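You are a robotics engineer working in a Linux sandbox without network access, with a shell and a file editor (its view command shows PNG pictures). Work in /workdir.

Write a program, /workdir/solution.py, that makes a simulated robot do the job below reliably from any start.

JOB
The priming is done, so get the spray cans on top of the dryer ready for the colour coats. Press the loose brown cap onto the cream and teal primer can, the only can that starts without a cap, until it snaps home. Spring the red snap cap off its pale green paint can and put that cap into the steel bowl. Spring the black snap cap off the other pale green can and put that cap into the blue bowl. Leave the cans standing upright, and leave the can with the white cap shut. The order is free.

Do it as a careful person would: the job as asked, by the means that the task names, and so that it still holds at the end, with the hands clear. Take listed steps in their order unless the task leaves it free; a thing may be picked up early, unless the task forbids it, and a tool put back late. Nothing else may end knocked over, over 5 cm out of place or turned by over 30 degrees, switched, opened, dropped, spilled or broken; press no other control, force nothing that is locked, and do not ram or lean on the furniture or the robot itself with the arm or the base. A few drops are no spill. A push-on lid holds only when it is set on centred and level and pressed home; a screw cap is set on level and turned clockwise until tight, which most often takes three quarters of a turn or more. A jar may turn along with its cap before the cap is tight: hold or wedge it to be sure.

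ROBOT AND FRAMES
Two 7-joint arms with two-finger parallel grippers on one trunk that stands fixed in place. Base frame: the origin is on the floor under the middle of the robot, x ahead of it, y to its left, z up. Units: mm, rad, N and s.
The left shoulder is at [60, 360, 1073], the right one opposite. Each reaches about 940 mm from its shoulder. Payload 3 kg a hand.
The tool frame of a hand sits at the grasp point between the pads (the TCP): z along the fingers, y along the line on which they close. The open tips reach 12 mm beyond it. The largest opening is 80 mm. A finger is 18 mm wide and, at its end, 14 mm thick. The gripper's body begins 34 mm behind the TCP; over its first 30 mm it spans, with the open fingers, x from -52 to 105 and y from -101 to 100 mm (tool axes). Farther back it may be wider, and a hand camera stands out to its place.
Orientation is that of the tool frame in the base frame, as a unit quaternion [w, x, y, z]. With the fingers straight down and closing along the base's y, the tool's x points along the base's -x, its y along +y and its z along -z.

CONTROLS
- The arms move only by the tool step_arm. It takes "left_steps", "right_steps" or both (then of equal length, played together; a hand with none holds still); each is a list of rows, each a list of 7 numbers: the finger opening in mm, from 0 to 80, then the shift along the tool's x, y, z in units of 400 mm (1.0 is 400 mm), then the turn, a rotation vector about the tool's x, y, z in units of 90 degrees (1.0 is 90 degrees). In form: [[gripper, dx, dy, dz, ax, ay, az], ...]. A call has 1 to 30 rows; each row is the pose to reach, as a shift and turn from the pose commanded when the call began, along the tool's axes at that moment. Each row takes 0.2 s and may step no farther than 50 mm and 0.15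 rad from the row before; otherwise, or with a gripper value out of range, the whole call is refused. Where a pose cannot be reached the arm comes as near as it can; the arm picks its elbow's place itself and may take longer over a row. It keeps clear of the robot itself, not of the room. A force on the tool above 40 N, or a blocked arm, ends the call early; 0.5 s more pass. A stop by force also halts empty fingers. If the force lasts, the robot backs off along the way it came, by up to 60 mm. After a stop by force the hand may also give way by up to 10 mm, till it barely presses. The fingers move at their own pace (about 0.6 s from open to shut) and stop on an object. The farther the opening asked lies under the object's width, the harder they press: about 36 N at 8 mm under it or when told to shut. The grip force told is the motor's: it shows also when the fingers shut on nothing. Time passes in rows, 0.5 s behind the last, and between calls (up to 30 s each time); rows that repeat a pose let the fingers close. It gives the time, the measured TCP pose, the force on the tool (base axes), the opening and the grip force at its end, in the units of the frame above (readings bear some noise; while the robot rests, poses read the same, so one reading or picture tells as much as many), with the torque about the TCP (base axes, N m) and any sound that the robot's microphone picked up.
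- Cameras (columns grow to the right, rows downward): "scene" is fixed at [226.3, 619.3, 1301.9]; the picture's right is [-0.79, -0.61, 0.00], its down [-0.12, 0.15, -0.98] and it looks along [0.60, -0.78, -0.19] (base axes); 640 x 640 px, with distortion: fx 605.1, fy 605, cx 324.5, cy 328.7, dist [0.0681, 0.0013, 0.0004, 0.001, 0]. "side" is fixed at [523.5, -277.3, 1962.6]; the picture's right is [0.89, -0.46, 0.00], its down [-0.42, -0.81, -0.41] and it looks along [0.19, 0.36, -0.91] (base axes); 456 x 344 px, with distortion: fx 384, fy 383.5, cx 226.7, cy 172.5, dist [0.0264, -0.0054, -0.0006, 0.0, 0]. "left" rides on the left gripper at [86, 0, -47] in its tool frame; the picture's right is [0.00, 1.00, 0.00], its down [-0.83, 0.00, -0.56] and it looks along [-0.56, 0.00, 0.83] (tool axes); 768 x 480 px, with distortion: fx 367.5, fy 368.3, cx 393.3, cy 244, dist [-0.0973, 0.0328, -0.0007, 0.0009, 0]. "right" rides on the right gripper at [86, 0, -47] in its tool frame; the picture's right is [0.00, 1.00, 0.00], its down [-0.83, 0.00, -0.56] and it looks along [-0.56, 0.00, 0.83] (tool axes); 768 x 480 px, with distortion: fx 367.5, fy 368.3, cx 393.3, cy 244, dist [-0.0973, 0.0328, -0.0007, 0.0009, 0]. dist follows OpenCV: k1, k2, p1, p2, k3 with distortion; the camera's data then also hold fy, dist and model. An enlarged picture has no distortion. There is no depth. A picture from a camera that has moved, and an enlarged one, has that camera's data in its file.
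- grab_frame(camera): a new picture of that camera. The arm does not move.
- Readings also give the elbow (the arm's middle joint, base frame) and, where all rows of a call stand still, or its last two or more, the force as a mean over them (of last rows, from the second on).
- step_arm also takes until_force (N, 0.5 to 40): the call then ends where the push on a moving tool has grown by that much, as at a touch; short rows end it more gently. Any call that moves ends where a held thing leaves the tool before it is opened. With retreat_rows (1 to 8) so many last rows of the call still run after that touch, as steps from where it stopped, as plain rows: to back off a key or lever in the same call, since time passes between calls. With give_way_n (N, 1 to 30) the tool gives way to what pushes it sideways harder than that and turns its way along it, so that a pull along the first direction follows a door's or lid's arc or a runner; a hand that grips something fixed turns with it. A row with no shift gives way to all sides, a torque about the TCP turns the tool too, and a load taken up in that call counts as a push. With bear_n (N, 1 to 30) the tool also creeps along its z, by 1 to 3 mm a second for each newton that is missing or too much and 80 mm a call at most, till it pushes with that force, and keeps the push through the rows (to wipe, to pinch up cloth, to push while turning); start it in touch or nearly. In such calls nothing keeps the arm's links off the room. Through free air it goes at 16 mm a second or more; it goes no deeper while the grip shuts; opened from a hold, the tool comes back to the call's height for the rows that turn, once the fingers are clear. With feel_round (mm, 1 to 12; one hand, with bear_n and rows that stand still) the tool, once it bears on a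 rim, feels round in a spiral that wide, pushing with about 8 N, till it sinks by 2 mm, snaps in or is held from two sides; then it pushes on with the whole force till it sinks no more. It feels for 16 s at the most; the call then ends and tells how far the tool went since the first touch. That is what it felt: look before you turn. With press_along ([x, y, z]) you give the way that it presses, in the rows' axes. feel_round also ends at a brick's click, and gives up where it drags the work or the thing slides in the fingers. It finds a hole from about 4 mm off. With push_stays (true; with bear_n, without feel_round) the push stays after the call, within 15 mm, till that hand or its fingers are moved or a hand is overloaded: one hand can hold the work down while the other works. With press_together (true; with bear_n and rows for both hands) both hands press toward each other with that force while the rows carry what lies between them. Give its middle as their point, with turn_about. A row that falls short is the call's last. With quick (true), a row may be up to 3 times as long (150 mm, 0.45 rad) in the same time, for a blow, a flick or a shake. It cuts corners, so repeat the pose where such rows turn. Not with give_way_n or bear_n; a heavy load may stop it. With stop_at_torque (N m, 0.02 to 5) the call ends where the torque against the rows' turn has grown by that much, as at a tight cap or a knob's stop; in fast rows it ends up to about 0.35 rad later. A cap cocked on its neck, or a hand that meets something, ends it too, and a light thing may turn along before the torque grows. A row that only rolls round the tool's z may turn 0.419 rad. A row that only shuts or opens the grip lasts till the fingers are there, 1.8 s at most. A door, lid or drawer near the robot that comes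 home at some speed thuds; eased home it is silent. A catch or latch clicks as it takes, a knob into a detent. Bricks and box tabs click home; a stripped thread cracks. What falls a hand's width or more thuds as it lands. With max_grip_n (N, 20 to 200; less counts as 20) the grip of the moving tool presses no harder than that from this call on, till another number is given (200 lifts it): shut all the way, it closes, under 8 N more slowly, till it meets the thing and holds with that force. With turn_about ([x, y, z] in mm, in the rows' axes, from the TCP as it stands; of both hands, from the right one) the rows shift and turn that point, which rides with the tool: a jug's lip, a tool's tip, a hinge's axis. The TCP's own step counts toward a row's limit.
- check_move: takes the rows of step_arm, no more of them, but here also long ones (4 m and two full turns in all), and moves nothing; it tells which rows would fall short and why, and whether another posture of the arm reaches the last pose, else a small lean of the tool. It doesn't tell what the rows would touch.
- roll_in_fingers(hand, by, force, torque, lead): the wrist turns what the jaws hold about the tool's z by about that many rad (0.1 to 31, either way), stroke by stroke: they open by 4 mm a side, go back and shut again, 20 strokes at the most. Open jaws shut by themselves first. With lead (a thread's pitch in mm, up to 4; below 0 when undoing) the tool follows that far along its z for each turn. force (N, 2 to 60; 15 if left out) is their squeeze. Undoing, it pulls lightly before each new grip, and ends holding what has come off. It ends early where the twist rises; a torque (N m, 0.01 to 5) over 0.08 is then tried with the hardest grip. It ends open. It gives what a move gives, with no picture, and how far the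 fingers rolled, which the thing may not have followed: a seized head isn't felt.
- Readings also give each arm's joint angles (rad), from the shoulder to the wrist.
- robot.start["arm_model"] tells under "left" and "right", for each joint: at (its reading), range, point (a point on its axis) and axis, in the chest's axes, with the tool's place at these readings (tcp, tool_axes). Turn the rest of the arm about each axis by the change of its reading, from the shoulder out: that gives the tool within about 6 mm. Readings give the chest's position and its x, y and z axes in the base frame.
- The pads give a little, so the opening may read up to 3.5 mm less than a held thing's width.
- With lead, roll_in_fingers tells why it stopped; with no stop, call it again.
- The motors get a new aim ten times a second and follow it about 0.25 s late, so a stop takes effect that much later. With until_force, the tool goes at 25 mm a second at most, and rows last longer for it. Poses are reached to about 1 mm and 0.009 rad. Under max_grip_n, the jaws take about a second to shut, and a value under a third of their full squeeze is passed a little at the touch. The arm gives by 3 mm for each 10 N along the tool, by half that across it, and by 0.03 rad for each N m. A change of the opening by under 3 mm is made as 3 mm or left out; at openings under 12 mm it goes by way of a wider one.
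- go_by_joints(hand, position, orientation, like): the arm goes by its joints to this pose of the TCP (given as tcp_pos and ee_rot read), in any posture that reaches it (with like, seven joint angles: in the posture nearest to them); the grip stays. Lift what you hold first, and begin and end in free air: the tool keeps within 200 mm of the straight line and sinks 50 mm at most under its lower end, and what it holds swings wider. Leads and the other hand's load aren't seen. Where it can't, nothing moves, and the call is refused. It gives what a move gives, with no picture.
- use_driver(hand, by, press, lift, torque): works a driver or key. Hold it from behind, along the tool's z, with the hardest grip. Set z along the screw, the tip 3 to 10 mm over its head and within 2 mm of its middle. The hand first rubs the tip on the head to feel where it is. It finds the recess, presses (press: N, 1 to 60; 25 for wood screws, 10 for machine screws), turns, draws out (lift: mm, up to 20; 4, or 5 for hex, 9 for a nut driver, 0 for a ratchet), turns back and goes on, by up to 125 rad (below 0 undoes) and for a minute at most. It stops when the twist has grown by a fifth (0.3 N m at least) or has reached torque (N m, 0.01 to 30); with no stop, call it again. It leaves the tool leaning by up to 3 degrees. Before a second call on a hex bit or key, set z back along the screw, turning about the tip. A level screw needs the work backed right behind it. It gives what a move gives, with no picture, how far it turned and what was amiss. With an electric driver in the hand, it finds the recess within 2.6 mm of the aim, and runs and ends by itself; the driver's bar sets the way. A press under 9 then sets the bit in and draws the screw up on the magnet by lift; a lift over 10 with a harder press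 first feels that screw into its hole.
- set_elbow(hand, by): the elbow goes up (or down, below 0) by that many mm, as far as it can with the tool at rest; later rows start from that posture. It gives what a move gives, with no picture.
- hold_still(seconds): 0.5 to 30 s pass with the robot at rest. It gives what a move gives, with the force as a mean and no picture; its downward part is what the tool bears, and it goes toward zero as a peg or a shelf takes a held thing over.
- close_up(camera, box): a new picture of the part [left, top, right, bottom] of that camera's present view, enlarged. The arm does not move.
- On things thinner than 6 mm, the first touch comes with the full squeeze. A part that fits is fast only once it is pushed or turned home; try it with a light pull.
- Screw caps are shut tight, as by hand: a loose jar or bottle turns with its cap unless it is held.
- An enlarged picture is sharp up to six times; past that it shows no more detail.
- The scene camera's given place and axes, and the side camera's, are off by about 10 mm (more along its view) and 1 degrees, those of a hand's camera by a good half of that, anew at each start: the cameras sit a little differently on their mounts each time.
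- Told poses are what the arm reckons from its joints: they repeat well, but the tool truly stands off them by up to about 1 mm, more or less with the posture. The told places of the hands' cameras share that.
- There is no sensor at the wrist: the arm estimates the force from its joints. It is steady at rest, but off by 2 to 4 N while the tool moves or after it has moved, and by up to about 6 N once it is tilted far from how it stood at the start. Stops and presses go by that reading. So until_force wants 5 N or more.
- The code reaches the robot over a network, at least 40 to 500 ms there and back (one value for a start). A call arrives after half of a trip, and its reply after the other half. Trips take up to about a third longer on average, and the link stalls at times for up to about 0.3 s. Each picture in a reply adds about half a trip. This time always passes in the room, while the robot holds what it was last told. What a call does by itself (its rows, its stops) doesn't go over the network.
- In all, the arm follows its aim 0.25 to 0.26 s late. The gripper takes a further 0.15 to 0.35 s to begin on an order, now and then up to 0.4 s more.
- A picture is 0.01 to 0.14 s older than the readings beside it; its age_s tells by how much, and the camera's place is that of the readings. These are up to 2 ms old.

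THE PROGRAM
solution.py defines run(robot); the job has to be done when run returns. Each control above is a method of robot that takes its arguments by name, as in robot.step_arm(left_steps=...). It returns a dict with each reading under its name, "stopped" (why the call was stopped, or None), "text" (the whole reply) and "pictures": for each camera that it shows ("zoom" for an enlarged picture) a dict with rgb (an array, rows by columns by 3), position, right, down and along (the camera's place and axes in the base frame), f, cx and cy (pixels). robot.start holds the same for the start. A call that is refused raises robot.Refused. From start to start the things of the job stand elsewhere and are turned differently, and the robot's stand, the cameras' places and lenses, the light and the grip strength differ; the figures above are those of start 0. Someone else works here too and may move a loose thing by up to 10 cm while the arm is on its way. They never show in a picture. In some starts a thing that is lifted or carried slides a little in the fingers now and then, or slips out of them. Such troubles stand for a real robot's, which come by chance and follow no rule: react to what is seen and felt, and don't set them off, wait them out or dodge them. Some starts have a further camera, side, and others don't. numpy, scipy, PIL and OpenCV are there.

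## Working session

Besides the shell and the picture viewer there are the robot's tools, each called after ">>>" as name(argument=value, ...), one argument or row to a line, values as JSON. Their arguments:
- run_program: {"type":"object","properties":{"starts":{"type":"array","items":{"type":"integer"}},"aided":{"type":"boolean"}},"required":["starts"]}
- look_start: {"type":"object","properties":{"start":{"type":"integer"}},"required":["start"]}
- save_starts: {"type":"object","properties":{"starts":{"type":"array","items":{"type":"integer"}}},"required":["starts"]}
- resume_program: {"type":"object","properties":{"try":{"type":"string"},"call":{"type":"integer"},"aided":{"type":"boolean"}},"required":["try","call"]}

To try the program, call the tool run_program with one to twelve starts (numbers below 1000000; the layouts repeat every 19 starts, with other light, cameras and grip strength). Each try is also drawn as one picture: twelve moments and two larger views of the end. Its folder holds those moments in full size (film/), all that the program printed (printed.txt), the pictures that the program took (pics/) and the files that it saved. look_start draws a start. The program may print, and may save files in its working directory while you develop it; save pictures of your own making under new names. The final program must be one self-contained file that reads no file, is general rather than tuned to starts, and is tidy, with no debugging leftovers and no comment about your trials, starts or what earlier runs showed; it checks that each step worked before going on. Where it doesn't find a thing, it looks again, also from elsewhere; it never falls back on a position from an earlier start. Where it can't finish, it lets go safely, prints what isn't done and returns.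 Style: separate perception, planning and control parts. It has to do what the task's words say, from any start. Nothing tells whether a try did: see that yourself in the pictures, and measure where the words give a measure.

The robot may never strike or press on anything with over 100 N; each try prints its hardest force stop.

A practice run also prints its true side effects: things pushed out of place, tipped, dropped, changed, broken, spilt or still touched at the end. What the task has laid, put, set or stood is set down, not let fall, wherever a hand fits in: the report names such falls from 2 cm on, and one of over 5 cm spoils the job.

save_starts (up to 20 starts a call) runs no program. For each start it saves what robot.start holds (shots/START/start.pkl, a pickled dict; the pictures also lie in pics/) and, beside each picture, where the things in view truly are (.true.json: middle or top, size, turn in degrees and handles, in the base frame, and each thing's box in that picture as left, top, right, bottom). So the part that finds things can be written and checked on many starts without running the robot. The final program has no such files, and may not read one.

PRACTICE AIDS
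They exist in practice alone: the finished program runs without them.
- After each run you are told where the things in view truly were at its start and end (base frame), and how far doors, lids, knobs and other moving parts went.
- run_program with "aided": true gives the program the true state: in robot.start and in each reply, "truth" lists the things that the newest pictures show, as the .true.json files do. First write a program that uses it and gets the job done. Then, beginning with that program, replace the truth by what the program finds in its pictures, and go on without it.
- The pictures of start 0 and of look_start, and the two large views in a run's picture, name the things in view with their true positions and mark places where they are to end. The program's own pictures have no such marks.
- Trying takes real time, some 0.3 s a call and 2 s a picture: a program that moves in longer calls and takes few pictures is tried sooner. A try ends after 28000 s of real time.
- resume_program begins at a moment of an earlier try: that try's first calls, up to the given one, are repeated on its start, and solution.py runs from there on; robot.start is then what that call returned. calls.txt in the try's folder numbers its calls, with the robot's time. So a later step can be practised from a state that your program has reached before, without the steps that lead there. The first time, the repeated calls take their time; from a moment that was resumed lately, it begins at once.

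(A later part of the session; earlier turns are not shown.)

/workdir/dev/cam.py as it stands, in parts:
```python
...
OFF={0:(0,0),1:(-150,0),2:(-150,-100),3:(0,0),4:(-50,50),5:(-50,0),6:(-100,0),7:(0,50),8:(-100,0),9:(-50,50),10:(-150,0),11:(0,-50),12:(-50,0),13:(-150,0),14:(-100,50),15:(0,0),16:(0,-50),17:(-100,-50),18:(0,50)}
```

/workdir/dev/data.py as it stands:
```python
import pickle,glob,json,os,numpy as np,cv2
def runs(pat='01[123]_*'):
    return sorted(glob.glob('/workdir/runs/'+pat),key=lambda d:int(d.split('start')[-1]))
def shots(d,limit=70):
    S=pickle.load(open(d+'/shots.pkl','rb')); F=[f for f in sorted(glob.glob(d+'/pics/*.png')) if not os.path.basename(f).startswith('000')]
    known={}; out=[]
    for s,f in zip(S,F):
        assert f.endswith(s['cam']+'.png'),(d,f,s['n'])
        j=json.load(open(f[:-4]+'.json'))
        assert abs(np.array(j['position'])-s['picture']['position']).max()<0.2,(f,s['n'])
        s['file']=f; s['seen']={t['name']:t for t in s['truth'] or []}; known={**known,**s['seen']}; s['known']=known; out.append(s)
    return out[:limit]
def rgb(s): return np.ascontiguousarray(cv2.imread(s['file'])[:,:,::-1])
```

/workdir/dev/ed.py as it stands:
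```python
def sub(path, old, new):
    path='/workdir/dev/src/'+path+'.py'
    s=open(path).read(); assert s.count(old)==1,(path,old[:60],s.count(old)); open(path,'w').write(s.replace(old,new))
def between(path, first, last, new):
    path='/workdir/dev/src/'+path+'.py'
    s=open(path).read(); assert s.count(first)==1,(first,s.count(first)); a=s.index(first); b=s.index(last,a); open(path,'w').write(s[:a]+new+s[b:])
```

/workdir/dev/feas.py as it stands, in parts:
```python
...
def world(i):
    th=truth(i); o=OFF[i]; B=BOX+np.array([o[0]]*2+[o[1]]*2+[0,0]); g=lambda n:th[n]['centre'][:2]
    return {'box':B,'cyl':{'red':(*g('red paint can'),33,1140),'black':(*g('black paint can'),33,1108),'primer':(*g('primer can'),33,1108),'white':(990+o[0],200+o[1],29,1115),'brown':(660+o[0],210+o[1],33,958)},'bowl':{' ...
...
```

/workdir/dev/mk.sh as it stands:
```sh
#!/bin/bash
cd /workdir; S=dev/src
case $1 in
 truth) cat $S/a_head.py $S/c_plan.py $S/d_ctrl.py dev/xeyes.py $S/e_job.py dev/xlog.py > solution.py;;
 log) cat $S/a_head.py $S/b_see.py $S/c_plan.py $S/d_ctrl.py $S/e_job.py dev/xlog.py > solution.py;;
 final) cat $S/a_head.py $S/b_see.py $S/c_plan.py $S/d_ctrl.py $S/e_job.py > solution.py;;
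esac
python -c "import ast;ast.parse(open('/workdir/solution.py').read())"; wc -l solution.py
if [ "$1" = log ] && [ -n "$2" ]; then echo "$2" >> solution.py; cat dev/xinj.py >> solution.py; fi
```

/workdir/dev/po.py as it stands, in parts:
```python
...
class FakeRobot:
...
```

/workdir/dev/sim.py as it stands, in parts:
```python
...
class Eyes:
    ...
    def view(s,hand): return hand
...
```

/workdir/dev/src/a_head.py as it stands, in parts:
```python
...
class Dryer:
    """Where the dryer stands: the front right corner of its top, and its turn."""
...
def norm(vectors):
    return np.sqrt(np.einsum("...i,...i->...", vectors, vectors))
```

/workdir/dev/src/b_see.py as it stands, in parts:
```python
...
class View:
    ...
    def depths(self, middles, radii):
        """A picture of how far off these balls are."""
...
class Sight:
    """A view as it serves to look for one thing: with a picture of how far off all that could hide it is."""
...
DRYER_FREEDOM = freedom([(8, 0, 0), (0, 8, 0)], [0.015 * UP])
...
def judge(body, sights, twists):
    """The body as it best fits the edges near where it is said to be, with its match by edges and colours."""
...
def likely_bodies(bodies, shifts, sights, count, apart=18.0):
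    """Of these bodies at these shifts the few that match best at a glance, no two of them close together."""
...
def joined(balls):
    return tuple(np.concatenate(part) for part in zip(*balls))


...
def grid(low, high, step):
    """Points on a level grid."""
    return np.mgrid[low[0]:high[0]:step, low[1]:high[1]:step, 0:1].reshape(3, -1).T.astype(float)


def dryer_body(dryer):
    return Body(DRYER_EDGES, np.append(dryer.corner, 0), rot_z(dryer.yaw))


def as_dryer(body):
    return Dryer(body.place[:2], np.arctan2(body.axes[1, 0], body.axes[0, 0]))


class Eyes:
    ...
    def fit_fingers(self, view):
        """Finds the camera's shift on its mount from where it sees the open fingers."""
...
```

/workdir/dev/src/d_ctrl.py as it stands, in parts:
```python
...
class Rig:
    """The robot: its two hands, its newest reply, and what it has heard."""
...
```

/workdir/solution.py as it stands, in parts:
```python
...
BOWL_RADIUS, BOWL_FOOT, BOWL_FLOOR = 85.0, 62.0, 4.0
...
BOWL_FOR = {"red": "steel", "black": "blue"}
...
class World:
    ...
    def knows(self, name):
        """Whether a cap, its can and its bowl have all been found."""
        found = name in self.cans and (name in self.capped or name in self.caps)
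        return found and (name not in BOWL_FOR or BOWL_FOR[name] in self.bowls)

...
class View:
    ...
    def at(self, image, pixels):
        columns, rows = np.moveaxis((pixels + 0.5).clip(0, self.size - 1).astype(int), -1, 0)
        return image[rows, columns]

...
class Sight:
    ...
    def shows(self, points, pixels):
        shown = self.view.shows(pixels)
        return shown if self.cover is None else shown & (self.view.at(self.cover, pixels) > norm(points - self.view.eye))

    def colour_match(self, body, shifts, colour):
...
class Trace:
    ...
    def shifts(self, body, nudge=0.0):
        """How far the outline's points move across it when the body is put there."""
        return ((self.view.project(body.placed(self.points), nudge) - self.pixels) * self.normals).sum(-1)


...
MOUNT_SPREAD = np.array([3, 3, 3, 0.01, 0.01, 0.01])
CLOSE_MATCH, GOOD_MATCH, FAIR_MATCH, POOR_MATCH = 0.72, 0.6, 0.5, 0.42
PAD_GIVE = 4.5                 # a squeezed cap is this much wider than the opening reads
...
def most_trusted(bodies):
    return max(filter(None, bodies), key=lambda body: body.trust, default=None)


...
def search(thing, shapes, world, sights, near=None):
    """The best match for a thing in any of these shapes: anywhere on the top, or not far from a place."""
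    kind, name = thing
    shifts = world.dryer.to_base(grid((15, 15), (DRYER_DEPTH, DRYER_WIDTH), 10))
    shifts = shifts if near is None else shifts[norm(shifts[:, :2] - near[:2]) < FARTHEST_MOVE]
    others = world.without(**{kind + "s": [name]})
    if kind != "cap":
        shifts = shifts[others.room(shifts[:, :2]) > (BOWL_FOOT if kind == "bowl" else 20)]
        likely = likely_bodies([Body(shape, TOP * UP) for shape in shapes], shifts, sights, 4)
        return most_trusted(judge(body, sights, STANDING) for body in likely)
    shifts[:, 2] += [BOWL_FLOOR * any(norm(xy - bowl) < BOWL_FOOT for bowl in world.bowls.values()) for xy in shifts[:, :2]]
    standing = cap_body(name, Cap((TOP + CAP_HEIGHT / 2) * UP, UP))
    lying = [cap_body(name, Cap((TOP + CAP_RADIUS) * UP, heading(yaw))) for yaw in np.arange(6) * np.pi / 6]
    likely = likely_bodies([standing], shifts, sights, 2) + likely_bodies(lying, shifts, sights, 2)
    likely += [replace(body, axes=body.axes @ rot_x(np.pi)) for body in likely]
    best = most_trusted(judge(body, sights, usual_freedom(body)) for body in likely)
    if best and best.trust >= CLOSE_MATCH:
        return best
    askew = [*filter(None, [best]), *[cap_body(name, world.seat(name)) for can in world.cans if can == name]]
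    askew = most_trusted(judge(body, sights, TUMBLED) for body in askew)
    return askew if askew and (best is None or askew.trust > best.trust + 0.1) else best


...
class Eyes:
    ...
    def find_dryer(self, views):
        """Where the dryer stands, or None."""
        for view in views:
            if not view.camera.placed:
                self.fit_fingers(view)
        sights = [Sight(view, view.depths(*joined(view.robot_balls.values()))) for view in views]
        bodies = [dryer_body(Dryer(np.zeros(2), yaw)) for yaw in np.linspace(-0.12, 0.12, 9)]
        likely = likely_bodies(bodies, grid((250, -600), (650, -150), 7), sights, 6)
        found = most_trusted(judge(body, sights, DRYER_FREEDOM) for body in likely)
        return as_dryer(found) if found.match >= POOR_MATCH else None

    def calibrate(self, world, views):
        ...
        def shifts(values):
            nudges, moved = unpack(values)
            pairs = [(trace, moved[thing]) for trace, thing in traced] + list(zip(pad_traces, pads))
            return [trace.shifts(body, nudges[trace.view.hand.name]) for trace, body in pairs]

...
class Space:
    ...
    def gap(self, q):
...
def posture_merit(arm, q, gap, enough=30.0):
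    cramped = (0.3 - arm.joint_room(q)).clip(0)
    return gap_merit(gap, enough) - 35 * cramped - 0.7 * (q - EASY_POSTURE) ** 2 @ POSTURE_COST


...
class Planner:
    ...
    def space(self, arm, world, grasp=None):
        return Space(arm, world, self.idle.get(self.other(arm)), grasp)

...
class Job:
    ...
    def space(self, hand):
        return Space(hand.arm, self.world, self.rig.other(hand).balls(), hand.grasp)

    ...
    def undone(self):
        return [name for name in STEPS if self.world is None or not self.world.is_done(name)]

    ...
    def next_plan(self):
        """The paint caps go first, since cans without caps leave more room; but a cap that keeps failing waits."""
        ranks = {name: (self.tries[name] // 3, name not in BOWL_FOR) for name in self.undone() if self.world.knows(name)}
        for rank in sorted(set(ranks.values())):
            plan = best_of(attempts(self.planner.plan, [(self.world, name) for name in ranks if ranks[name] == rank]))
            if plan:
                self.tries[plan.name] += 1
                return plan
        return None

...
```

```bash
cd /workdir && cat > /tmp/fd.py <<'E'
exec(open('/workdir/dev/po.py').read())
for i in map(int,sys.argv[1:]):
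    r=FakeRobot(i); rig=Rig(r); E=Eyes(rig)
    r.hold_still=lambda seconds:{**r.start}; r.grab_frame=lambda camera:r.start
    V=[E.view(h) for h in rig.hands.values()]
    for v in V: E.fit_fingers(v)
    sights=[Sight(view, view.depths(*joined(view.robot_balls.values()))) for view in V]
    bodies=[dryer_body(Dryer(np.zeros(2), yaw)) for yaw in np.linspace(-0.12, 0.12, 9)]
    likely=likely_bodies(bodies, grid((250, -600), (650, -150), 7), sights, 6)
    J=sorted([judge(b,sights,DRYER_FREEDOM) for b in likely],key=lambda b:-b.trust)
    f=J[0]; d=as_dryer(f); t=np.array(OFF[i%19])+[500,-370]
    far=[b.trust for b in J if norm(b.place-f.place)>25]
    print(i,i%19,'match %.2f seen %.2f'%(f.match,f.seen),'err',d.corner-t,'yaw %.3f'%d.yaw,'next %.2f'%max(far,default=0),[c.placed for c in E.cameras.values()],flush=True)
E
export OMP_NUM_THREADS=1; (python /tmp/fd.py $(seq 200 219) > /tmp/fd1.txt 2>&1 &) ; python /tmp/fd.py $(seq 20 39); sleep 5; cat /tmp/fd1.txt
```

```text
20 1 match 0.63 seen 1.34 err [ 8.6 -1.1] yaw 0.005 next 0.50 [True, True]
21 2 match 0.54 seen 1.40 err [ 4.  -6.6] yaw 0.002 next 0.46 [True, True]
22 3 match 0.57 seen 1.24 err [ 0.4 -2.4] yaw -0.008 next 0.41 [True, True]
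23 4 match 0.55 seen 1.45 err [ 5.6 -5.3] yaw 0.007 next 0.46 [True, True]
24 5 match 0.59 seen 1.68 err [ 2.1 -2.8] yaw -0.003 next 0.47 [True, True]
25 6 match 0.51 seen 1.60 err [-6.  -2.2] yaw -0.012 next 0.43 [True, True]
26 7 match 0.56 seen 1.49 err [8.3 4.4] yaw 0.010 next 0.51 [True, True]
27 8 match 0.54 seen 1.33 err [1.9 2.7] yaw -0.000 next 0.48 [True, True]
28 9 match 0.62 seen 1.49 err [-4.4  0.6] yaw 0.003 next 0.50 [True, True]
29 10 match 0.57 seen 1.54 err [ 9.5 -2.3] yaw 0.004 next 0.44 [True, True]
30 11 match 0.56 seen 1.36 err [-1.1 -0.3] yaw -0.004 next 0.43 [True, True]
31 12 match 0.55 seen 1.37 err [1.2 6.7] yaw -0.003 next 0.48 [True, True]
32 13 match 0.51 seen 1.39 err [-0.9 -1.8] yaw -0.006 next 0.45 [True, True]
33 14 match 0.58 seen 1.19 err [ 1.  -0.5] yaw 0.001 next 0.45 [True, True]
34 15 match 0.56 seen 1.60 err [-3.7 -2. ] yaw -0.005 next 0.42 [True, True]
35 16 match 0.59 seen 1.62 err [-6.9  0.3] yaw 0.010 next 0.47 [True, True]
36 17 match 0.49 seen 1.60 err [-5.3 -2. ] yaw -0.015 next 0.42 [True, True]
37 18 match 0.53 seen 1.55 err [-2.4  0. ] yaw 0.003 next 0.42 [True, True]
38 0 match 0.55 seen 1.23 err [-7.  -0.6] yaw 0.001 next 0.45 [True, True]
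39 1 match 0.56 seen 1.41 err [ 6.1 -2.2] yaw 0.002 next 0.47 [True, True]
200 10 match 0.54 seen 1.39 err [3.  2.7] yaw -0.002 next 0.45 [True, True]
201 11 match 0.55 seen 1.35 err [-6.8  0.3] yaw -0.006 next 0.46 [True, True]
202 12 match 0.45 seen 1.61 err [-2.  -1.7] yaw 0.005 next 0.41 [True, True]
203 13 match 0.47 seen 1.33 err [3.  0.4] yaw -0.010 next 0.41 [True, True]
204 14 match 0.59 seen 1.42 err [-0.8  4.4] yaw -0.005 next 0.47 [True, True]
205 15 match 0.56 seen 1.67 err [-6.4  2. ] yaw 0.010 next 0.45 [True, True]
206 16 match 0.57 seen 1.46 err [ 0.8 -0.6] yaw -0.015 next 0.45 [True, True]
207 17 match 0.64 seen 1.56 err [2.4 1.1] yaw -0.005 next 0.47 [True, True]
208 18 match 0.55 seen 1.23 err [-3.4  2.9] yaw -0.013 next 0.48 [True, True]
209 0 match 0.51 seen 1.24 err [-5.   6.5] yaw -0.004 next 0.41 [True, True]
210 1 match 0.48 seen 1.49 err [7.6 3.2] yaw 0.002 next 0.44 [True, True]
211 2 match 0.47 seen 1.28 err [3.1 3.8] yaw 0.005 next 0.42 [True, True]
212 3 match 0.64 seen 1.41 err [-1.4  0.2] yaw -0.002 next 0.56 [True, True]
213 4 match 0.60 seen 1.33 err [-7.1 -1. ] yaw -0.003 next 0.44 [True, True]
214 5 match 0.59 seen 1.46 err [-3.3  3.5] yaw 0.003 next 0.48 [True, True]
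215 6 match 0.55 seen 1.23 err [1.3 2.2] yaw -0.010 next 0.46 [True, True]
216 7 match 0.64 seen 1.50 err [ 1.7 -0.8] yaw 0.002 next 0.40 [True, True]
217 8 match 0.55 seen 1.30 err [ 2.4 -3.8] yaw 0.002 next 0.49 [True, True]
218 9 match 0.57 seen 1.50 err [-11.4  -0.5] yaw -0.008 next 0.48 [True, True]
219 10 match 0.54 seen 1.30 err [-11.6  -1.3] yaw 0.001 next 0.48 [True, True]
```

```bash
cd /workdir && sed -n 1,360p dev/src/c_plan.py
```

```text
# ======================================================================================
# Planning
# ======================================================================================

def ball_row(first, last, radius, count):
    return [(*point, radius) for point in np.linspace(first, last, count)]


# The right arm as balls (x, y, z, radius) in the frames of its links; the left is its mirror image.
LINK_BALLS = {
    "shoulder": ball_row((0, -75, 0), (0, 75, 0), 80, 3) + ball_row((0, 0, -90), (0, 0, -190), 85, 2),
    "upper arm": ball_row((0, 0, 60), (0, 0, 230), 57, 4) + [(35, 35, 275, 55)]
    + ball_row((82.5, -56, 316), (82.5, 56, 316), 56, 3),
    "elbow": [(-45, -35, 40, 55), (-82.5, 0, 85, 57)],
    "forearm": [(0, 0, -260, 57), (0, 0, -215, 57), (0, 40, -185, 42), (0, 62, -152, 38), (0, 85, -120, 34),
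                (0, 90, -85, 34), (0, 88, -50, 38), (0, 80, 0, 52), (0, 35, 0, 48)],
    "wrist": [(0, -8, 0, 50), (-45, 0, 5, 46)] + ball_row((-88, 0, -42), (-88, 0, 70), 46, 5),
    "hand": ball_row((0, -82, -54), (0, 82, -54), 21, 9) + ball_row((0, -75, -82), (0, 75, -82), 28, 7)
    + [(0, -92, -44, 11), (0, 92, -44, 11), (0, 70, -115, 20), (-14, -68, -130, 25), (14, -68, -130, 25)]
    + [(94, 0, -65, 23), (68, 0, -80, 12), (40, 0, -92, 12)]
    + [(-38, y, z, 18) for y in (-14, 14) for z in (-55, -72)]
    + [(0, side * y, z, 11) for side in (-1, 1) for y, z in ((47, 3), (48, -10), (56, -25))],
}
ARM_TO_ARM = 8.0               # the arms keep this much farther from each other than from things
LEAST_GAP, AMPLE_GAP = 3.0, 25.0


class Arm:
    """Kinematics and shape of one arm. Joint vectors may come in stacks."""
    UPPER, FORE, OFFSET, WRIST, HAND = 316.0, 384.0, 82.5, 88.0, 207.0

    def __init__(self, name, start):
        model = start["arm_model"][name]
        self.name = name
        self.side = float(np.sign(model["axis"][0][2]))
        self.shoulder = np.array(start["chest position"]) + model["point"][0]
        self.limits = np.array(model["range"])
        self.links = {link: np.array(balls, float) * [1, self.side, 1, 1] for link, balls in LINK_BALLS.items()}
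        self.link_of = np.concatenate([[link] * len(balls) for link, balls in LINK_BALLS.items()])

    def bearing(self, xy):
        return np.arctan2(xy[1] - self.shoulder[1], xy[0] - self.shoulder[0])

    def chain(self, q):
        """The links' axes after each joint, and the places of elbow, wrist and tool."""
        axes = [rot_z(self.side * q[..., 0])]
        for joint in range(1, 7):
            axes.append(axes[-1] @ (rot_y(q[..., joint]) if joint % 2 else rot_z(self.side * q[..., joint])))
        elbow = self.shoulder + axes[2] @ [self.OFFSET, 0, self.UPPER]
        wrist = elbow + axes[3] @ [-self.OFFSET, 0, self.FORE]
        return axes, elbow, wrist, wrist + axes[5] @ [-self.WRIST, 0, self.HAND]

    def pose(self, q):
        axes, _, _, tool = self.chain(q)
        return tool, axes[6]

    def balls(self, q, grasp=None):
        """Middles and radii of the balls that wrap the arm and, last, the cap that its hand holds."""
        axes, elbow, wrist, tool = self.chain(q)
        frames = [(self.shoulder, axes[0]), (self.shoulder, axes[2]), (elbow, axes[3]), (wrist, axes[4]),
                  (wrist, axes[5]), (tool, axes[6]), (tool, axes[6])]
        shapes = [*self.links.values()] + ([np.array([(*grasp.middle, CAP_REACH)])] if grasp else [])
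        middles = [origin[..., None, :] + shape[:, :3] @ np.swapaxes(rotation, -1, -2)
                   for (origin, rotation), shape in zip(frames, shapes)]
        return np.concatenate(middles, -2), np.concatenate([shape[:, 3] for shape in shapes])

    def swept(self, postures):
        middles, radii = self.balls(postures)
        return middles.reshape(-1, 3), np.tile(radii, len(middles))

    def joint_room(self, q):
        """How far the joints are from their stops and the elbow from lying straight."""
        room = np.minimum(q - self.limits[:, 0], self.limits[:, 1] - q).min(-1)
        return np.minimum(room, q[..., 3] - 0.5)

    def inverse(self, tool, axes, roll):
        """The postures that reach the poses with these angles of the last joint, and whose pose each is."""
        wrist_axes = axes @ rot_z(-self.side * roll)
        reach = tool - wrist_axes @ [-self.WRIST, 0, self.HAND] - self.shoulder
        upper, fore = np.hypot(self.OFFSET, self.UPPER), np.hypot(self.OFFSET, self.FORE)
        bend = (norm(reach) ** 2 - upper ** 2 - fore ** 2) / (2 * upper * fore)
        index = np.flatnonzero(abs(bend) < 1)
        wrist_axes, reach, roll = wrist_axes[index], reach[index], roll[index]
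        elbow = np.arctan(self.OFFSET / self.UPPER) + np.arctan(self.OFFSET / self.FORE) + np.arccos(bend[index])
        in_fore = rot_y(-elbow) @ [self.OFFSET, 0, self.UPPER] + [-self.OFFSET, 0, self.FORE]
        in_wrist = turn(np.swapaxes(wrist_axes, -1, -2), reach)
        cosine = in_fore[:, 2] / np.hypot(in_wrist[:, 0], in_wrist[:, 2])
        postures = []
        for branch in (1, -1):
            pitch = wrap(np.arctan2(-in_wrist[:, 0], in_wrist[:, 2]) + branch * np.arccos(cosine.clip(-1, 1)), -1.8)
            pitched = turn(rot_y(pitch), in_wrist)
            twist = wrap(np.arctan2(0, in_fore[:, 0]) - np.arctan2(pitched[:, 1], pitched[:, 0]))
            m = wrist_axes @ rot_y(-pitch) @ rot_z(-twist) @ rot_y(-elbow)
            for lean in (1, -1):
                postures.append(np.stack([
                    self.side * np.arctan2(lean * m[:, 1, 2], lean * m[:, 0, 2]),
                    lean * np.arccos(m[:, 2, 2].clip(-1, 1)),
                    self.side * np.arctan2(lean * m[:, 2, 1], -lean * m[:, 2, 0]),
                    elbow, self.side * twist, pitch, roll], -1))
        q = np.vstack(postures)
        good = np.tile(abs(cosine) < 1, 4) & (self.joint_room(q) > 0.08) & (abs(q[:, [0, 2]]).max(1) < 1.9)
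        return q[good], np.tile(index, 4)[good]

    def slide(self, q, shift):
        """The postures passed, with the least joint motion, as the tool shifts; and whether it gets to each."""
        start, start_axes = self.pose(q)
        count = int(np.ceil(np.max(norm(shift)) / 18.0)) or 1
        passed, sound = [q], [np.ones(q.shape[:-1], bool)]
        for step in range(1, count + 1):
            aim = start + shift * step / count
            for _ in range(2):
                axes, elbow, wrist, tool = self.chain(q)
                spins = np.stack([a[..., 1] if j % 2 else self.side * a[..., 2] for j, a in enumerate(axes)], -2)
                levers = np.stack([tool - self.shoulder] * 3 + [tool - elbow] + [tool - wrist] * 2 + [0 * tool], -2)
                jacobian = np.concatenate([np.cross(spins, levers) / 1000, spins], -1)
                skew = np.cross(np.swapaxes(axes[6], -1, -2), np.swapaxes(start_axes, -1, -2)).sum(-2) / 2
                miss = np.concatenate([(aim - tool) / 1000, skew], -1)
                gram = np.swapaxes(jacobian, -1, -2) @ jacobian + 1e-5 * np.eye(6)
                q = q + (jacobian @ np.linalg.solve(gram, miss[..., None]))[..., 0].clip(-0.3, 0.3)
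            sound.append(sound[-1] & (norm(self.pose(q)[0] - aim) < 1) & (self.joint_room(q) > 0.06)
                         & (abs(q - passed[-1]).max(-1) < 0.3))
            passed.append(q)
        return np.stack(passed, -2), np.stack(sound, -1)


def can_cylinders(name, capped):
    """A can as upright cylinders (radius, height)."""
    shoulder = SHOULDER[name]
    if capped:
        return [(CAN_RADIUS, shoulder + CAP_HEIGHT)]
    return [(CAN_RADIUS, shoulder + 6), (25.0, shoulder + 24), (14.0, shoulder + 45)]


def cylinder_distance(points, xy, radius, height):
    out, over = norm(points[..., :2] - xy) - radius, points[..., 2] - TOP - height
    return np.hypot(out.clip(0), over.clip(0)) + np.maximum(out, over).clip(None, 0)


def bowl_distance(points, xy, height):
    wall = np.array([BOWL_RADIUS - BOWL_FOOT, height])
    section = np.stack([norm(points[..., :2] - xy) - BOWL_FOOT, points[..., 2] - TOP], -1)
    return norm(section - (section @ wall / (wall @ wall)).clip(0, 1)[..., None] * wall)


def world_gap(world, middles, radii, furniture):
    """The least gap between the balls and the room. Bowls are low and steady and may be passed closer."""
    own = world.dryer.to_own(middles).astype(np.float32)
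    distance = np.full(own.shape[:-1], 1e3)
    for box in furniture.astype(np.float32):
        out = np.maximum(box[0::2] - own, own - box[1::2])
        distance = np.minimum(distance, norm(out.clip(0)) + out.max(-1).clip(None, 0))
    for name, xy in world.cans.items():
        for radius, height in can_cylinders(name, name in world.capped):
            distance = np.minimum(distance, cylinder_distance(middles, xy, radius, height))
    for cap in world.caps.values():
        radius, half = (CAP_RADIUS, CAP_HEIGHT / 2) if abs(cap.axis[2]) > 0.98 else (CAP_REACH, CAP_RADIUS)
        distance = np.minimum(distance, cylinder_distance(middles, cap.middle[:2], radius, cap.middle[2] - TOP + half))
    for name, xy in world.bowls.items():
        distance = np.minimum(distance, bowl_distance(middles, xy, BOWL_HEIGHT[name]) + 8)
    return (distance - radii).min(-1)


def balls_gap(middles, radii, other_middles, other_radii):
    """The least gap between two sets of balls."""
    a, b = middles.astype(np.float32), other_middles.astype(np.float32)
    squares = (a * a).sum(-1)[..., None] + (b * b).sum(-1)[..., None, :] - 2 * a @ np.swapaxes(b, -1, -2)
    return (np.sqrt(squares.clip(0)) - radii.astype(np.float32)[:, None] - other_radii.astype(np.float32)).min((-1, -2))


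def depth_in_flat_area(world, points):
    own = world.dryer.to_own(points)[..., :2]
    return np.minimum(own - FLAT_AREA[0], FLAT_AREA[1] - own).min(-1)


@dataclass
class Space:
    """The room that one arm has. Aloft, it also keeps out of the whole layer in which cans stand,
    and keeps a carried cap well over the top."""
    arm: Arm
    world: World
    other: tuple = None        # the other arm's balls
    grasp: Cap = None          # the cap in the hand, in the tool's frame
    aloft: bool = False

    def gap(self, q):
        middles, radii = self.arm.balls(q, self.grasp)
        link = np.append(self.arm.link_of, ["hand"] * bool(self.grasp))
        hand, inner = link == "hand", np.isin(link, ("shoulder", "upper arm", "elbow", "forearm"))
        trunk = np.where(hand | (link == "wrist"), 110, -250)
        gaps = [world_gap(self.world, middles, radii, np.vstack([FURNITURE, CAN_LAYER]) if self.aloft else FURNITURE),
                balls_gap(middles[..., hand, :], radii[hand], middles[..., inner, :], radii[inner]) + 20,
                (middles[..., 0] - radii - trunk).min(-1)]
        if self.other:
            gaps.append(balls_gap(middles, radii, *self.other) - ARM_TO_ARM)
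        if self.grasp and self.aloft:
            gaps.append(depth_in_flat_area(self.world, middles[..., -1, :]) + 20)
        return np.min(gaps, 0)

    def route(self, start, goal, rng):
        """Postures that lead from start to goal by free straight lines in joint space, or None.
        Near its ends the route may be as narrow as these are."""
        ends = np.array([start, goal])
        end_gaps = self.gap(ends) - 3
        for margin in (np.clip(end_gaps.min(), 20.0, 35.0), 12.0):
            def is_free(a, b):
                length = norm(np.diff(self.arm.balls(np.linspace(a, b, 5))[0], axis=0)).max(-1).sum()
                q = np.linspace(a, b, int(length / 15) + 2)
                return (self.gap(q) >= np.minimum(margin, (end_gaps + 40 * norm(q[:, None] - ends)).min(1))).all()
            path = connect(self.arm, start, goal, is_free, rng)
            if path:
                return shorten(path, is_free, rng)[1:]
        return None


def connect(arm, start, goal, is_free, rng):
    """Grows two random trees towards each other."""
    if is_free(start, goal):
        return [start, goal]
    trees = [[[start]], [[goal]]]
    for attempt in range(1200):
        grown, other = trees[attempt % 2], trees[1 - attempt % 2]
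        aim = start + rng.random() * (goal - start) + rng.normal(0, 0.3 + attempt / 800, 7)
        branch = min(grown, key=lambda b: norm(b[-1] - aim))
        node = branch[-1] + (aim - branch[-1]) * min(1.0, rng.uniform(0.15, 0.8) / norm(aim - branch[-1]))
        if arm.joint_room(node) < 0.1 or not is_free(branch[-1], node):
            continue
        grown.append(branch + [node])
        facing = min(other, key=lambda b: norm(b[-1] - node))
        if is_free(node, facing[-1]):
            path = grown[-1] + facing[::-1]
            return path[::-1] if attempt % 2 else path
    return None


def shorten(path, is_free, rng):
    for _ in range(25):
        if len(path) < 3:
            break
        i = rng.integers(len(path) - 2)
        j = rng.integers(i + 2, len(path))
        middle = (path[i + 1] + (path[i] + path[j]) / 2) / 2
        if is_free(path[i], path[j]):
            path = path[:i + 1] + path[j:]
        elif is_free(path[i], middle) and is_free(middle, path[j]):
            path = path[:i + 1] + [middle] + path[j:]
    return path


EASY_POSTURE = np.array([0.2, 0.0, 0.1, 1.6, 0.0, 1.3, -0.8])
POSTURE_COST = np.array([1.0, 2.0, 1.0, 1.0, 1.0, 1.0, 0.3])


def gap_merit(gap, enough=30.0):
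    """Merits are reckoned in mm of gap: a narrow gap counts double, and more than enough counts nothing."""
    return np.minimum(gap, enough) - 1.2 * np.maximum(15 - gap, 0)


def posture_merit(arm, q, gap, enough=30.0):
    cramped = (0.3 - arm.joint_room(q)).clip(0)
    return gap_merit(gap, enough) - 35 * cramped - 0.7 * (q - EASY_POSTURE) ** 2 @ POSTURE_COST


@dataclass
class Reach:
    """A working posture and the two straight ways that lead to it: from a gate aloft, and on from an entry."""
    arm: Arm
    way: np.ndarray            # postures from the working one back to the entry
    values: np.ndarray         # the pose's parameters in its family
    gap: float
    merit: float
    rise: np.ndarray = None    # postures from the entry back to the gate

    @property
    def posture(self):
        return self.way[0]

    @property
    def entry(self):
        return self.way[-1]

    @property
    def gate(self):
        return self.rise[-1]

    @property
    def ease(self):
        return posture_merit(self.arm, self.way, self.gap).min()


def distinct(reaches, count, apart):
    """The best reaches whose postures lie that far apart."""
    chosen = []
    for reach in sorted(reaches, key=lambda reach: -reach.merit):
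        if len(chosen) < count and all(norm(reach.posture - other.posture) > apart for other in chosen):
            chosen.append(reach)
    return chosen


@dataclass
class Family:
    """Tool poses that would do for a step. poses(values) gives places, axes, the ways back, and merits."""
    title: str
    low: tuple
    high: tuple
    poses: object
    cans: tuple = ()           # the cans and caps that the hand is meant to come close to
    caps: tuple = ()
    enough: float = 30.0

    def near(self, space):
        return replace(space, world=space.world.without(self.cans, caps=self.caps), grasp=None)

    def pose(self, reach):
        """Place, axes and way back of the member that corresponds to a reach."""
        places, axes, backs, _ = self.poses(*np.clip(reach.values[:-1], self.low, self.high)[:, None])
        return places[0], axes[0], np.reshape(backs, 3)


GRIP_DEPTH = 12.0              # the tool's point lies this far under the top of an upright cap that it grips
PALM_ROOM = 28.0               # and the cap may reach this far behind it
STEEPEST_GRIP = 0.8
CAN_AHEAD = 3.0                # a can's axis lies this far beyond the tool's point in a side grip
OVER_CAP, BEFORE_CAN, OVER_BOWL = 66.0, 90.0, 75.0     # lengths of the straight ways in
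HOLD_REACH = 870.0             # a can this near to its shoulder is easy for a hand to hold


def usual_grasp(tilt):
    """Where a cap is to lie in the tool's frame: gripped near the end that faces the palm, and clear of the palm."""
    axis = np.stack([np.sin(tilt), 0 * tilt, -np.cos(tilt)], -1)
    along = (CAP_HEIGHT / 2 - GRIP_DEPTH) * np.clip(3 * np.cos(tilt), -1, 1)
    behind = CAP_HEIGHT / 2 * abs(np.cos(tilt)) - along * np.cos(tilt) + CAP_RADIUS * abs(np.sin(tilt))
    return Cap(np.multiply.outer(np.maximum(behind - PALM_ROOM, 0), UP) - np.expand_dims(along, -1) * axis, axis)


def cap_grips(world, name, tilt, urge=60.0):
    """Grips across a cap's diameter, best liked when the cap would be upright at that tilt of the tool."""
    cap = world.cap(name)

    def poses(yaw, swing):
        if abs(cap.axis[2]) < 0.7:
            yaw = np.arctan2(cap.axis[1], cap.axis[0]) + np.pi * (yaw > 0)
        axes = tool_axes(yaw, swing)
        held = np.arctan2(axes[..., 0] @ cap.axis, -axes[..., 2] @ cap.axis)
        return cap.middle - turn(axes, usual_grasp(held).middle), axes, OVER_CAP * UP, -urge * abs(wrap(held - tilt))
    return Family(f"the {name} can's cap", (-np.pi, -STEEPEST_GRIP), (np.pi, STEEPEST_GRIP), poses,
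                  cans=(name,) * (name in world.capped), caps=(name,))


def side_grips(arm, world, name):
    """Level grips round a can's body, with the camera above."""
    xy = world.cans[name]

    def poses(yaw, dip, height):
        places = above(xy, 0) + height[:, None] * UP - CAN_AHEAD * heading(yaw)
        return places, tool_axes(yaw, np.pi / 2 - dip), -BEFORE_CAN * heading(yaw), -20 * dip
    bearing = arm.bearing(xy)
    return Family(f"the {name} can's side", (bearing - 1.8, 0.0, 75.0), (bearing + 1.8, 0.1, SHOULDER[name] - 20),
                  poses, cans=(name,))
```

```bash
cd /workdir && sed -n 360,702p dev/src/c_plan.py
```

```text
def cap_drops(title, xy, floor, grasp=None, urge=15.0):
    """Poses that stand a held cap near xy on a floor of that height or, if need be, just short of it."""
    def poses(yaw, tilt, x, y, short):
        held = grasp or usual_grasp(tilt.clip(-STEEPEST_GRIP, STEEPEST_GRIP))
        lean = abs(wrap(tilt - np.arctan2(held.axis[..., 0], -held.axis[..., 2])))
        off = 24 * np.stack([x, y, 0 * x], -1) / np.maximum(1, np.hypot(x, y))[:, None]
        height = CAP_HEIGHT / 2 * abs(np.cos(lean)) + CAP_RADIUS * np.sin(lean) + short.clip(0)
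        axes = tool_axes(yaw, tilt)
        places = above(xy, floor) + off + height[:, None] * UP - turn(axes, held.middle)
        fall = 0.9 * short.clip(0) + 5 * (height - CAP_HEIGHT / 2 - 17).clip(0)
        return places, axes, OVER_BOWL * UP, -0.15 * norm(off) - urge * lean - fall - 4 * abs(tilt - 0.2)
    return Family(title, (-np.pi, -0.9, -1.0, -1.0, -10.0), (np.pi, 0.95, 1.0, 1.0, 14.0), poses)


def cap_presses(world, name, grasp=None):
    """Poses that have a held cap level on its can."""
    def poses(yaw, tilt):
        axes = tool_axes(yaw, tilt)
        places = world.seat(name).middle - turn(axes, (grasp or usual_grasp(tilt)).middle)
        return places, axes, OVER_CAP * UP, -3 * abs(tilt - 0.25)
    tilts = (grasp.tilt, grasp.tilt) if grasp else (-0.2, STEEPEST_GRIP)
    return Family(f"the {name} can's top", (-np.pi, tilts[0]), (np.pi, tilts[1]), poses, cans=(name,))


def deliveries(world, name, grasp=None):
    """Poses that have a cap at its goal. With no grasp given, each has the grasp that suits it."""
    if name in BOWL_FOR:
        return cap_drops(f"the {BOWL_FOR[name]} bowl", world.bowls[BOWL_FOR[name]], BOWL_FLOOR, grasp)
    return cap_presses(world, name, grasp)


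def waiting_places(world, tilt):
    """Poses aloft over the dryer, for a hand that carries a cap."""
    def poses(x, y, height, yaw, swing):
        places = world.dryer.to_base(np.stack([x, y, TOP + height], -1))
        inside = np.minimum(depth_in_flat_area(world, places), 90)
        return places, tool_axes(yaw, swing), UP, 0.15 * inside - 0.1 * height - 10 * abs(swing - tilt)
    return Family("a place to wait", (*FLAT_AREA[0], 290.0, -np.pi, -0.5), (*FLAT_AREA[1], 400.0, np.pi, 0.9), poses,
                  enough=60.0)


# Where the left camera looks at the dryer from (x, y, height over the top), and by how much it is rolled.
LOOKOUTS = [(-170, 650, 520, 0.0), (-80, 400, 540, 0.45), (110, 540, 500, -0.35), (-40, 470, 400, -0.1)]
CAMERA_PLACE, CAMERA_SLANT = np.array([86.0, 0.0, -47.0]), 0.594


def lookouts(arm, dryer, number):
    """Poses from which a hand's camera sees the whole top. The first is where an idle hand stays."""
    x, y, height, roll = LOOKOUTS[number]
    middle = np.array([DRYER_DEPTH / 2, DRYER_WIDTH / 2, TOP])
    wanted = np.array([x, middle[1] - arm.side * (y - middle[1]), TOP + height])

    def poses(*off):
        off = np.stack(off, -1)
        eyes = dryer.to_base(wanted + off)
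        gaze = dryer.to_base(middle) - eyes
        slant = np.arctan2(norm(gaze[:, :2]), -gaze[:, 2])
        axes = tool_axes(np.arctan2(-gaze[:, 1], -gaze[:, 0]) + arm.side * roll, CAMERA_SLANT - slant - 0.1)
        return eyes - axes @ CAMERA_PLACE, axes, UP, -0.15 * norm(off)
    return Family(f"lookout {number}", (-100.0, -80.0, -60.0), (60.0, 80.0, 60.0), poses, enough=45.0)


def is_free_path(world, name, goals, passing=6.0):
    """Whether a can gets to these places in a straight line without coming too close to anything."""
    room = world.without([name]).room(np.linspace(world.cans[name], goals, 12)) - CAN_RADIUS
    return (room >= np.minimum(room[0] - 1, passing)).all(0)


def spots_for_can(world, name):
    """The places near a can to which it can be carried in a straight line, nearest first."""
    offsets = np.mgrid[-180:181:12, -180:181:12].reshape(2, -1).T.astype(float)
    spots = world.cans[name] + offsets[np.argsort(norm(offsets))]
    room = world.without([name]).room(spots) - CAN_RADIUS
    flat = depth_in_flat_area(world, np.column_stack([spots, 0 * room]))
    return spots[is_free_path(world, name, spots, 15.0) & (room >= min(room[0], 25)) & (flat >= min(flat[0], 0))]


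def spot_for_cap(world):
    """A free place on the top that both hands reach."""
    own = np.mgrid[FLAT_AREA[0, 0]:FLAT_AREA[1, 0]:15, FLAT_AREA[0, 1]:FLAT_AREA[1, 1]:15, 0:1].reshape(3, -1).T
    spots = world.dryer.to_base(own)[:, :2]
    return spots[(np.minimum(world.room(spots), 130) - 0.2 * norm(spots - [550, 0])).argmax()]


def moving_cost(length):
    return 0.06 * length + 4 * (length > 0)


def clear_the_way(reach, world, cans, capped, spot_cost):
    """For each of these cans the nearest place where it is out of the reach's way; and what is left of its merit."""
    middles, radii = reach.arm.swept(reach.way[::2])
    low = middles[:, 2] - radii < TOP + 260
    moves, merit = {}, reach.merit
    for can in cans:
        spots = spots_for_can(world.moved(moves), can)
        gaps = np.min([cylinder_distance(middles[low], spots[:, None], radius, height) - radii[low]
                       for radius, height in can_cylinders(can, can in capped)], (0, 2))
        lengths = norm(spots - world.cans[can])
        costs = gap_merit(reach.gap, 24) - gap_merit(gaps, min(reach.gap, 24)) + moving_cost(lengths)
        best = (costs + spot_cost(can, spots)).argmin()
        merit -= costs[best]
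        if lengths[best] > 0:
            moves[can] = spots[best]
    return moves, merit - sum(spot_cost(can, xy) for can, xy in world.moved(moves).cans.items())


def attempts(function, argument_lists):
    """The results of those calls that meet no trouble."""
    for arguments in argument_lists:
        try:
            yield function(*arguments)
        except Trouble:
            continue


def best_of(options):
    return max(options, key=lambda option: option.merit, default=None)


@dataclass
class Plan:
    """How to get on with a cap: where cans have to go first, and which arm then takes it at which tilt."""
    name: str
    moves: dict
    arm: Arm
    tilt: float
    merit: float
    to_goal: bool = True       # if not, that arm only puts the cap down, to be picked up again


class Planner:
    """Searches for postures by random draws. What did well for a family is drawn again in later searches,
    and postures near one with which an arm got stuck are shunned."""

    def __init__(self, arms):
        self.arms = arms
        self.rng = np.random.default_rng(0)
        self.favourites = {}
        self.shunned = []
        self.idle = {}                         # arm -> its balls while it is idle

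    def other(self, arm):
        return self.arms[arm is self.arms[0]]

    def space(self, arm, world, grasp=None):
        return Space(arm, world, self.idle.get(self.other(arm)), grasp)

    def remember(self, family, reaches):
        for reach in reaches:
            self.favourites.setdefault((reach.arm.name, family.title), []).append(reach.values)

    def reaches(self, space, family):
        """Good postures for a family of poses, best first."""
        arm, space = space.arm, family.near(space)
        low, high = np.append(family.low, arm.limits[6, 0]), np.append(family.high, arm.limits[6, 1])
        parents = self.favourites.get((arm.name, family.title), [])[-100:]
        found = self._try(space, family, self.rng.uniform(low, high, (30000, len(low))))
        found += self._try(space, family, np.clip(parents, low, high)) if parents else []
        for spread in (0.06, 0.02):
            parents = np.array([reach.values for reach in distinct(found, 12, 0.25)])
            if len(parents):
                values = parents[self.rng.integers(len(parents), size=2000)]
                values += self.rng.normal(0, spread, values.shape) * (high - low)
                found += self._try(space, family, values.clip(low, high))
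        found = distinct([reach for reach in found if reach.gap >= LEAST_GAP], 80, 0.1)
        self.remember(family, distinct(found, 5, 0.5))
        return found

    def _try(self, space, family, values):
        arm = space.arm
        places, axes, backs, likings = family.poses(*values[:, :-1].T)
        backs, likings = np.broadcast_to(backs, places.shape), np.broadcast_to(likings, len(places))
        q, index = arm.inverse(places, axes, values[:, -1])
        likings = likings[index] - sum(40 * (1 - norm(q - bad.posture) / 1.5).clip(0)
                                       for bad in self.shunned if bad.arm is arm)
        drawn = np.argsort(self.rng.normal(0, 10, len(q)) - posture_merit(arm, q, 0) - likings)[:600]
        if not len(drawn):
            return []
        best = drawn[np.argsort(-posture_merit(arm, q[drawn], space.gap(q[drawn]), family.enough) - likings[drawn])[:160]]
        ways, sound = arm.slide(q[best], backs[index[best]])
        sound = np.flatnonzero(sound[:, -1])[:50]
        ways, best = ways[sound], best[sound]
        gaps = space.gap(ways).min(1)
        merits = posture_merit(arm, ways, gaps[:, None], family.enough).min(1) + likings[best]
        return [Reach(arm, *fields) for fields in zip(ways, values[index[best]], gaps, merits)]

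    def rise(self, space, entry):
        """The postures of a straight way from an entry to where the arm may swing freely, or None."""
        arm = space.arm
        homeward = -heading(arm.bearing(arm.pose(entry)[0]))
        aims = UP + self.rng.uniform(-0.3, 1.5, (24, 1)) * homeward + self.rng.normal(0, 0.3, (24, 3))
        aims[0] = UP
        ways, sound = arm.slide(np.tile(entry, (len(aims), 1)), 360 * aims / norm(aims)[:, None])
        gaps = space.gap(ways)
        least = np.minimum.accumulate(gaps, 1)
        fit = sound & (least >= LEAST_GAP) & (replace(space, aloft=True).gap(ways) >= AMPLE_GAP)
        passed = np.arange(ways.shape[1])
        merit = posture_merit(arm, ways, least) - 0.4 * passed + 0.3 * np.minimum(gaps, 40).cumsum(1) / (passed + 1)
        way, length = np.unravel_index(np.where(fit, merit, -np.inf).argmax(), fit.shape)
        return ways[way, :length + 1] if fit.any() else None

    def _with_rise(self, space, family, reaches):
        for reach in distinct(reaches, 8, 0.25):
            reach.rise = self.rise(space, reach.entry)
            if reach.rise is not None:
                self.remember(family, [reach])
                return reach
        raise Trouble(f"the {space.arm.name} hand has no way to {family.title}")

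    def reach(self, space, family):
        return self._with_rise(space, family, self.reaches(space, family))

    def posture_aloft(self, space, family):
        reaches = self.reaches(replace(space, aloft=True), family)
        if not reaches:
            raise Trouble(f"the {space.arm.name} hand has no way to {family.title}")
        return reaches[0].posture

    def way_home(self, space, posture, is_low):
        """Some postures on an arm's likely way to where it stays when idle."""
        rise = self.rise(space, posture) if is_low else None
        rise = posture[None] if rise is None else rise
        home = self.posture_aloft(space, lookouts(space.arm, space.world.dryer, 0))
        return np.vstack([rise[:-1:4], np.linspace(rise[-1], home, 7)])

    def hold(self, holder, name, top_grips):
        """The side grip on a can that leaves most room for the other hand on its cap, and that hand's grip."""
        puller = Space(self.other(holder.arm), holder.world)
        grips = side_grips(holder.arm, holder.world, name)
        holds, pulls = self.reaches(holder, grips), self.reaches(puller, top_grips)
        if not pulls:
            raise Trouble(f"the {puller.arm.name} hand has no way to {top_grips.title}")
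        pull_balls = puller.arm.balls(np.array([pull.way[[0, -1]] for pull in pulls]))
        pull_merits = np.array([pull.merit for pull in pulls])
        for hold in holds:
            between = balls_gap(*pull_balls, *holder.arm.balls(hold.posture)).min(1) - ARM_TO_ARM
            hold.merit += (pull_merits + gap_merit(between)).max()
        hold = self._with_rise(holder, grips, holds)
        return hold, self.reach(replace(puller, other=holder.arm.balls(hold.posture)), top_grips)

    def can_move(self, space, name, goal):
        """The side grip with which a can is best carried to goal, and from which the hand gets away there."""
        arm, grips = space.arm, side_grips(space.arm, space.world, name)
        reaches = self.reaches(space, grips)
        if reaches:
            carry = np.append(goal - space.world.cans[name], 0)
            carries, carried = arm.slide(np.array([reach.posture for reach in reaches]), carry)
            backs, backed = arm.slide(carries[:, -1], -BEFORE_CAN * heading(np.array([r.values[0] for r in reaches])))
            passed = np.hstack([carries, backs])
            gaps = grips.near(space).gap(passed)
            merits = np.minimum(posture_merit(arm, passed, gaps).min(1), [reach.merit for reach in reaches])
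            sound = carried[:, -1] & backed[:, -1] & (gaps.min(1) >= LEAST_GAP)
            there = replace(space, world=space.world.moved({name: goal}))
            for k in [k for k in np.argsort(-merits) if sound[k]][:16:2]:
                if self.rise(there, backs[k, -1]) is not None:
                    return self._with_rise(space, grips, [replace(reaches[k], merit=merits[k])])
        raise Trouble(f"the {arm.name} hand cannot move the {name} can")

    def best_can_move(self, world, name, goal):
        best = best_of(attempts(self.can_move, [(self.space(arm, world), name, goal) for arm in self.arms]))
        if best is None:
            raise Trouble(f"no hand can move the {name} can")
        return best

    def _ways_through(self, name, arm, family, world, then, spot_cost=lambda can, spots: 0.0):
        """Plans for a family of poses in the world as it will then be, with cans moved if they stand in the way."""
        then = then.without(family.cans)
        movable = [can for can in ("red", "black", "primer") if can in then.cans]
        plans = []
        for cans in [[]] + [[can] for can in movable] + [movable]:
            options = []
            for reach in distinct(self.reaches(self.space(arm, then.without(cans)), family), 8, 0.25):
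                moves, merit = clear_the_way(reach, world, cans, then.capped, spot_cost)
                options += [Plan(name, moves, arm, reach.values[1], merit)] if moves or not cans else []
            plans += [best_of(options)] if options else []
            if not cans and plans and plans[0].merit > 15:
                break
        return plans

    def _rehearse(self, plan, world, urge):
        """The plan with the tilt and the merit that come out when all its moves and grips are worked through."""
        eases, cost = [], 0.0
        for can, goal in plan.moves.items():
            eases.append(self.best_can_move(world, can, goal).merit)
            cost += moving_cost(norm(goal - world.cans[can]))
            world = world.moved({can: goal})
        grips = cap_grips(world, plan.name, plan.tilt, urge)
        if world.is_to_spring(plan.name):
            hold, grip = self.hold(self.space(self.other(plan.arm), world), plan.name, grips)
            eases.append(hold.ease)
        else:
            grip = self.reach(self.space(plan.arm, world), grips)
        grasp = world.cap(plan.name).seen_from(*plan.arm.pose(grip.posture))
        merit = plan.merit
        if plan.to_goal:
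            space = self.space(plan.arm, world.without(caps=[plan.name]), grasp)
            merit = self.reach(space, deliveries(world, plan.name, grasp)).merit - cost
        return replace(plan, tilt=grasp.tilt, merit=merit - sum(max(0.0, 16 - ease) for ease in eases + [grip.ease]))

    def _best_rehearsed(self, plans, world, best=None):
        for plan in sorted(plans, key=lambda plan: -plan.merit)[:8]:
            for urge in (60.0, 8.0):
                if plan.merit < (best.merit + 3 if best else -60):
                    return best
                best = best_of([*attempts(self._rehearse, [(plan, world, urge)]), *filter(None, [best])])
        return best

    def _ways_to_goal(self, world, name, arm):
        def too_far(can, spots):
            beyond = (norm(spots - self.other(arm).shoulder[:2]) - HOLD_REACH).clip(0)
            return 0.5 * beyond if can == name and world.is_to_spring(name) else 0.0
        return self._ways_through(name, arm, deliveries(world, name), world, world.without(caps=[name]), too_far)

    def _ways_to_cap(self, world, name, arm, tilt):
        """Plans that make room for this arm to take the cap, or for the other to hold its can meanwhile."""
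        if world.is_to_spring(name):
            ways = self._ways_through(name, self.other(arm), side_grips(self.other(arm), world, name), world, world)
        else:
            ways = self._ways_through(name, arm, cap_grips(world, name, tilt, 3.0), world, world)
        return [replace(way, arm=arm, tilt=tilt, merit=min(0.0, way.merit - 24)) for way in ways]

    def plan(self, world, name):
        """The best plan for bringing a cap to its bowl or onto its can, or to a place from which that is easier."""
        plans = [plan for arm in self.arms for plan in self._ways_to_goal(world, name, arm)]
        ideal, best = best_of(plans), self._best_rehearsed(plans, world)

        def is_wanting():
            return ideal and (best is None or best.merit < ideal.merit - 15)
        if is_wanting():
            ways = [way for arm in self.arms for way in self._ways_to_cap(world, name, arm, ideal.tilt)]
            best = self._best_rehearsed([replace(way, merit=way.merit + ideal.merit) for way in ways], world, best)
            cap, cleared = world.cap(name), world.without(caps=[name])
            rested = Cap(above(spot_for_cap(cleared), CAP_HEIGHT / 2), UP)
            if is_wanting() and (norm(cap.middle - rested.middle) > 50 or cap.axis[2] < 0.9):
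                for onward in attempts(self.plan, [(replace(cleared, caps={**cleared.caps, name: rested}), name)]):
                    ways = [replace(way, tilt=0.2, merit=way.merit + onward.merit - 8, to_goal=False) for way in ways]
                    best = self._best_rehearsed(ways, world, best)
        if best is None:
            raise Trouble(f"there is no way to get on with the {name} can's cap")
        return best
```

```bash
cd /workdir && cat > /tmp/e1.py <<'E'
import sys; sys.path.insert(0,'/workdir/dev')
from ed import *
sub('b_see','''        return shown if self.cover is None else shown & (self.view.at(self.cover, pixels) > norm(points - self.view.eye))
''','''        if self.cover is None:
            return shown
        return shown & (self.view.at(self.cover, pixels) > norm(points - self.view.eye))
''')
sub('b_see','''    shifts[:, 2] += [BOWL_FLOOR * any(norm(xy - bowl) < BOWL_FOOT for bowl in world.bowls.values()) for xy in shifts[:, :2]]
''','''    for bowl in world.bowls.values():
        shifts[norm(shifts[:, :2] - bowl) < BOWL_FOOT, 2] = BOWL_FLOOR
''')
sub('c_plan','''        best = drawn[np.argsort(-posture_merit(arm, q[drawn], space.gap(q[drawn]), family.enough) - likings[drawn])[:160]]
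''','''        merits = posture_merit(arm, q[drawn], space.gap(q[drawn]), family.enough) + likings[drawn]
        best = drawn[np.argsort(-merits)[:160]]
''')
sub('e_job','''        ranks = {name: (self.tries[name] // 3, name not in BOWL_FOR) for name in self.undone() if self.world.knows(name)}
''','''        ranks = {name: (self.tries[name] // 3, name not in BOWL_FOR)
                 for name in self.undone() if self.world.knows(name)}
''')
sub('b_see','''        found = most_trusted(judge(body, sights, DRYER_FREEDOM) for body in likely)
        return as_dryer(found) if found.match >= POOR_MATCH else None
''','''        judged = [judge(body, sights, DRYER_FREEDOM) for body in likely]
        found = most_trusted(judged)
        rivals = [body.trust for body in judged if norm(body.place - found.place) > 30]
        return as_dryer(found) if found.trust >= max([FAINT_MATCH, *rivals]) + 0.02 else None
''')
sub('b_see','''CLOSE_MATCH, GOOD_MATCH, FAIR_MATCH, POOR_MATCH = 0.72, 0.6, 0.5, 0.42''','''CLOSE_MATCH, GOOD_MATCH, FAIR_MATCH, POOR_MATCH, FAINT_MATCH = 0.72, 0.6, 0.5, 0.42, 0.33''')
sub('b_see','''"""Where the dryer stands, or None."""''','''"""Where the dryer stands; None if no place matches clearly best."""''')
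E
python /tmp/e1.py && dev/mk.sh final && awk 'length>120 {print FILENAME": "FNR}' solution.py; grep -n "def to_base" -A2 solution.py | head
```

```text
1962 solution.py
64:    def to_base(self, points):
65-        return points @ rot_z(self.yaw).T + [*self.corner, 0.0]
66-
```

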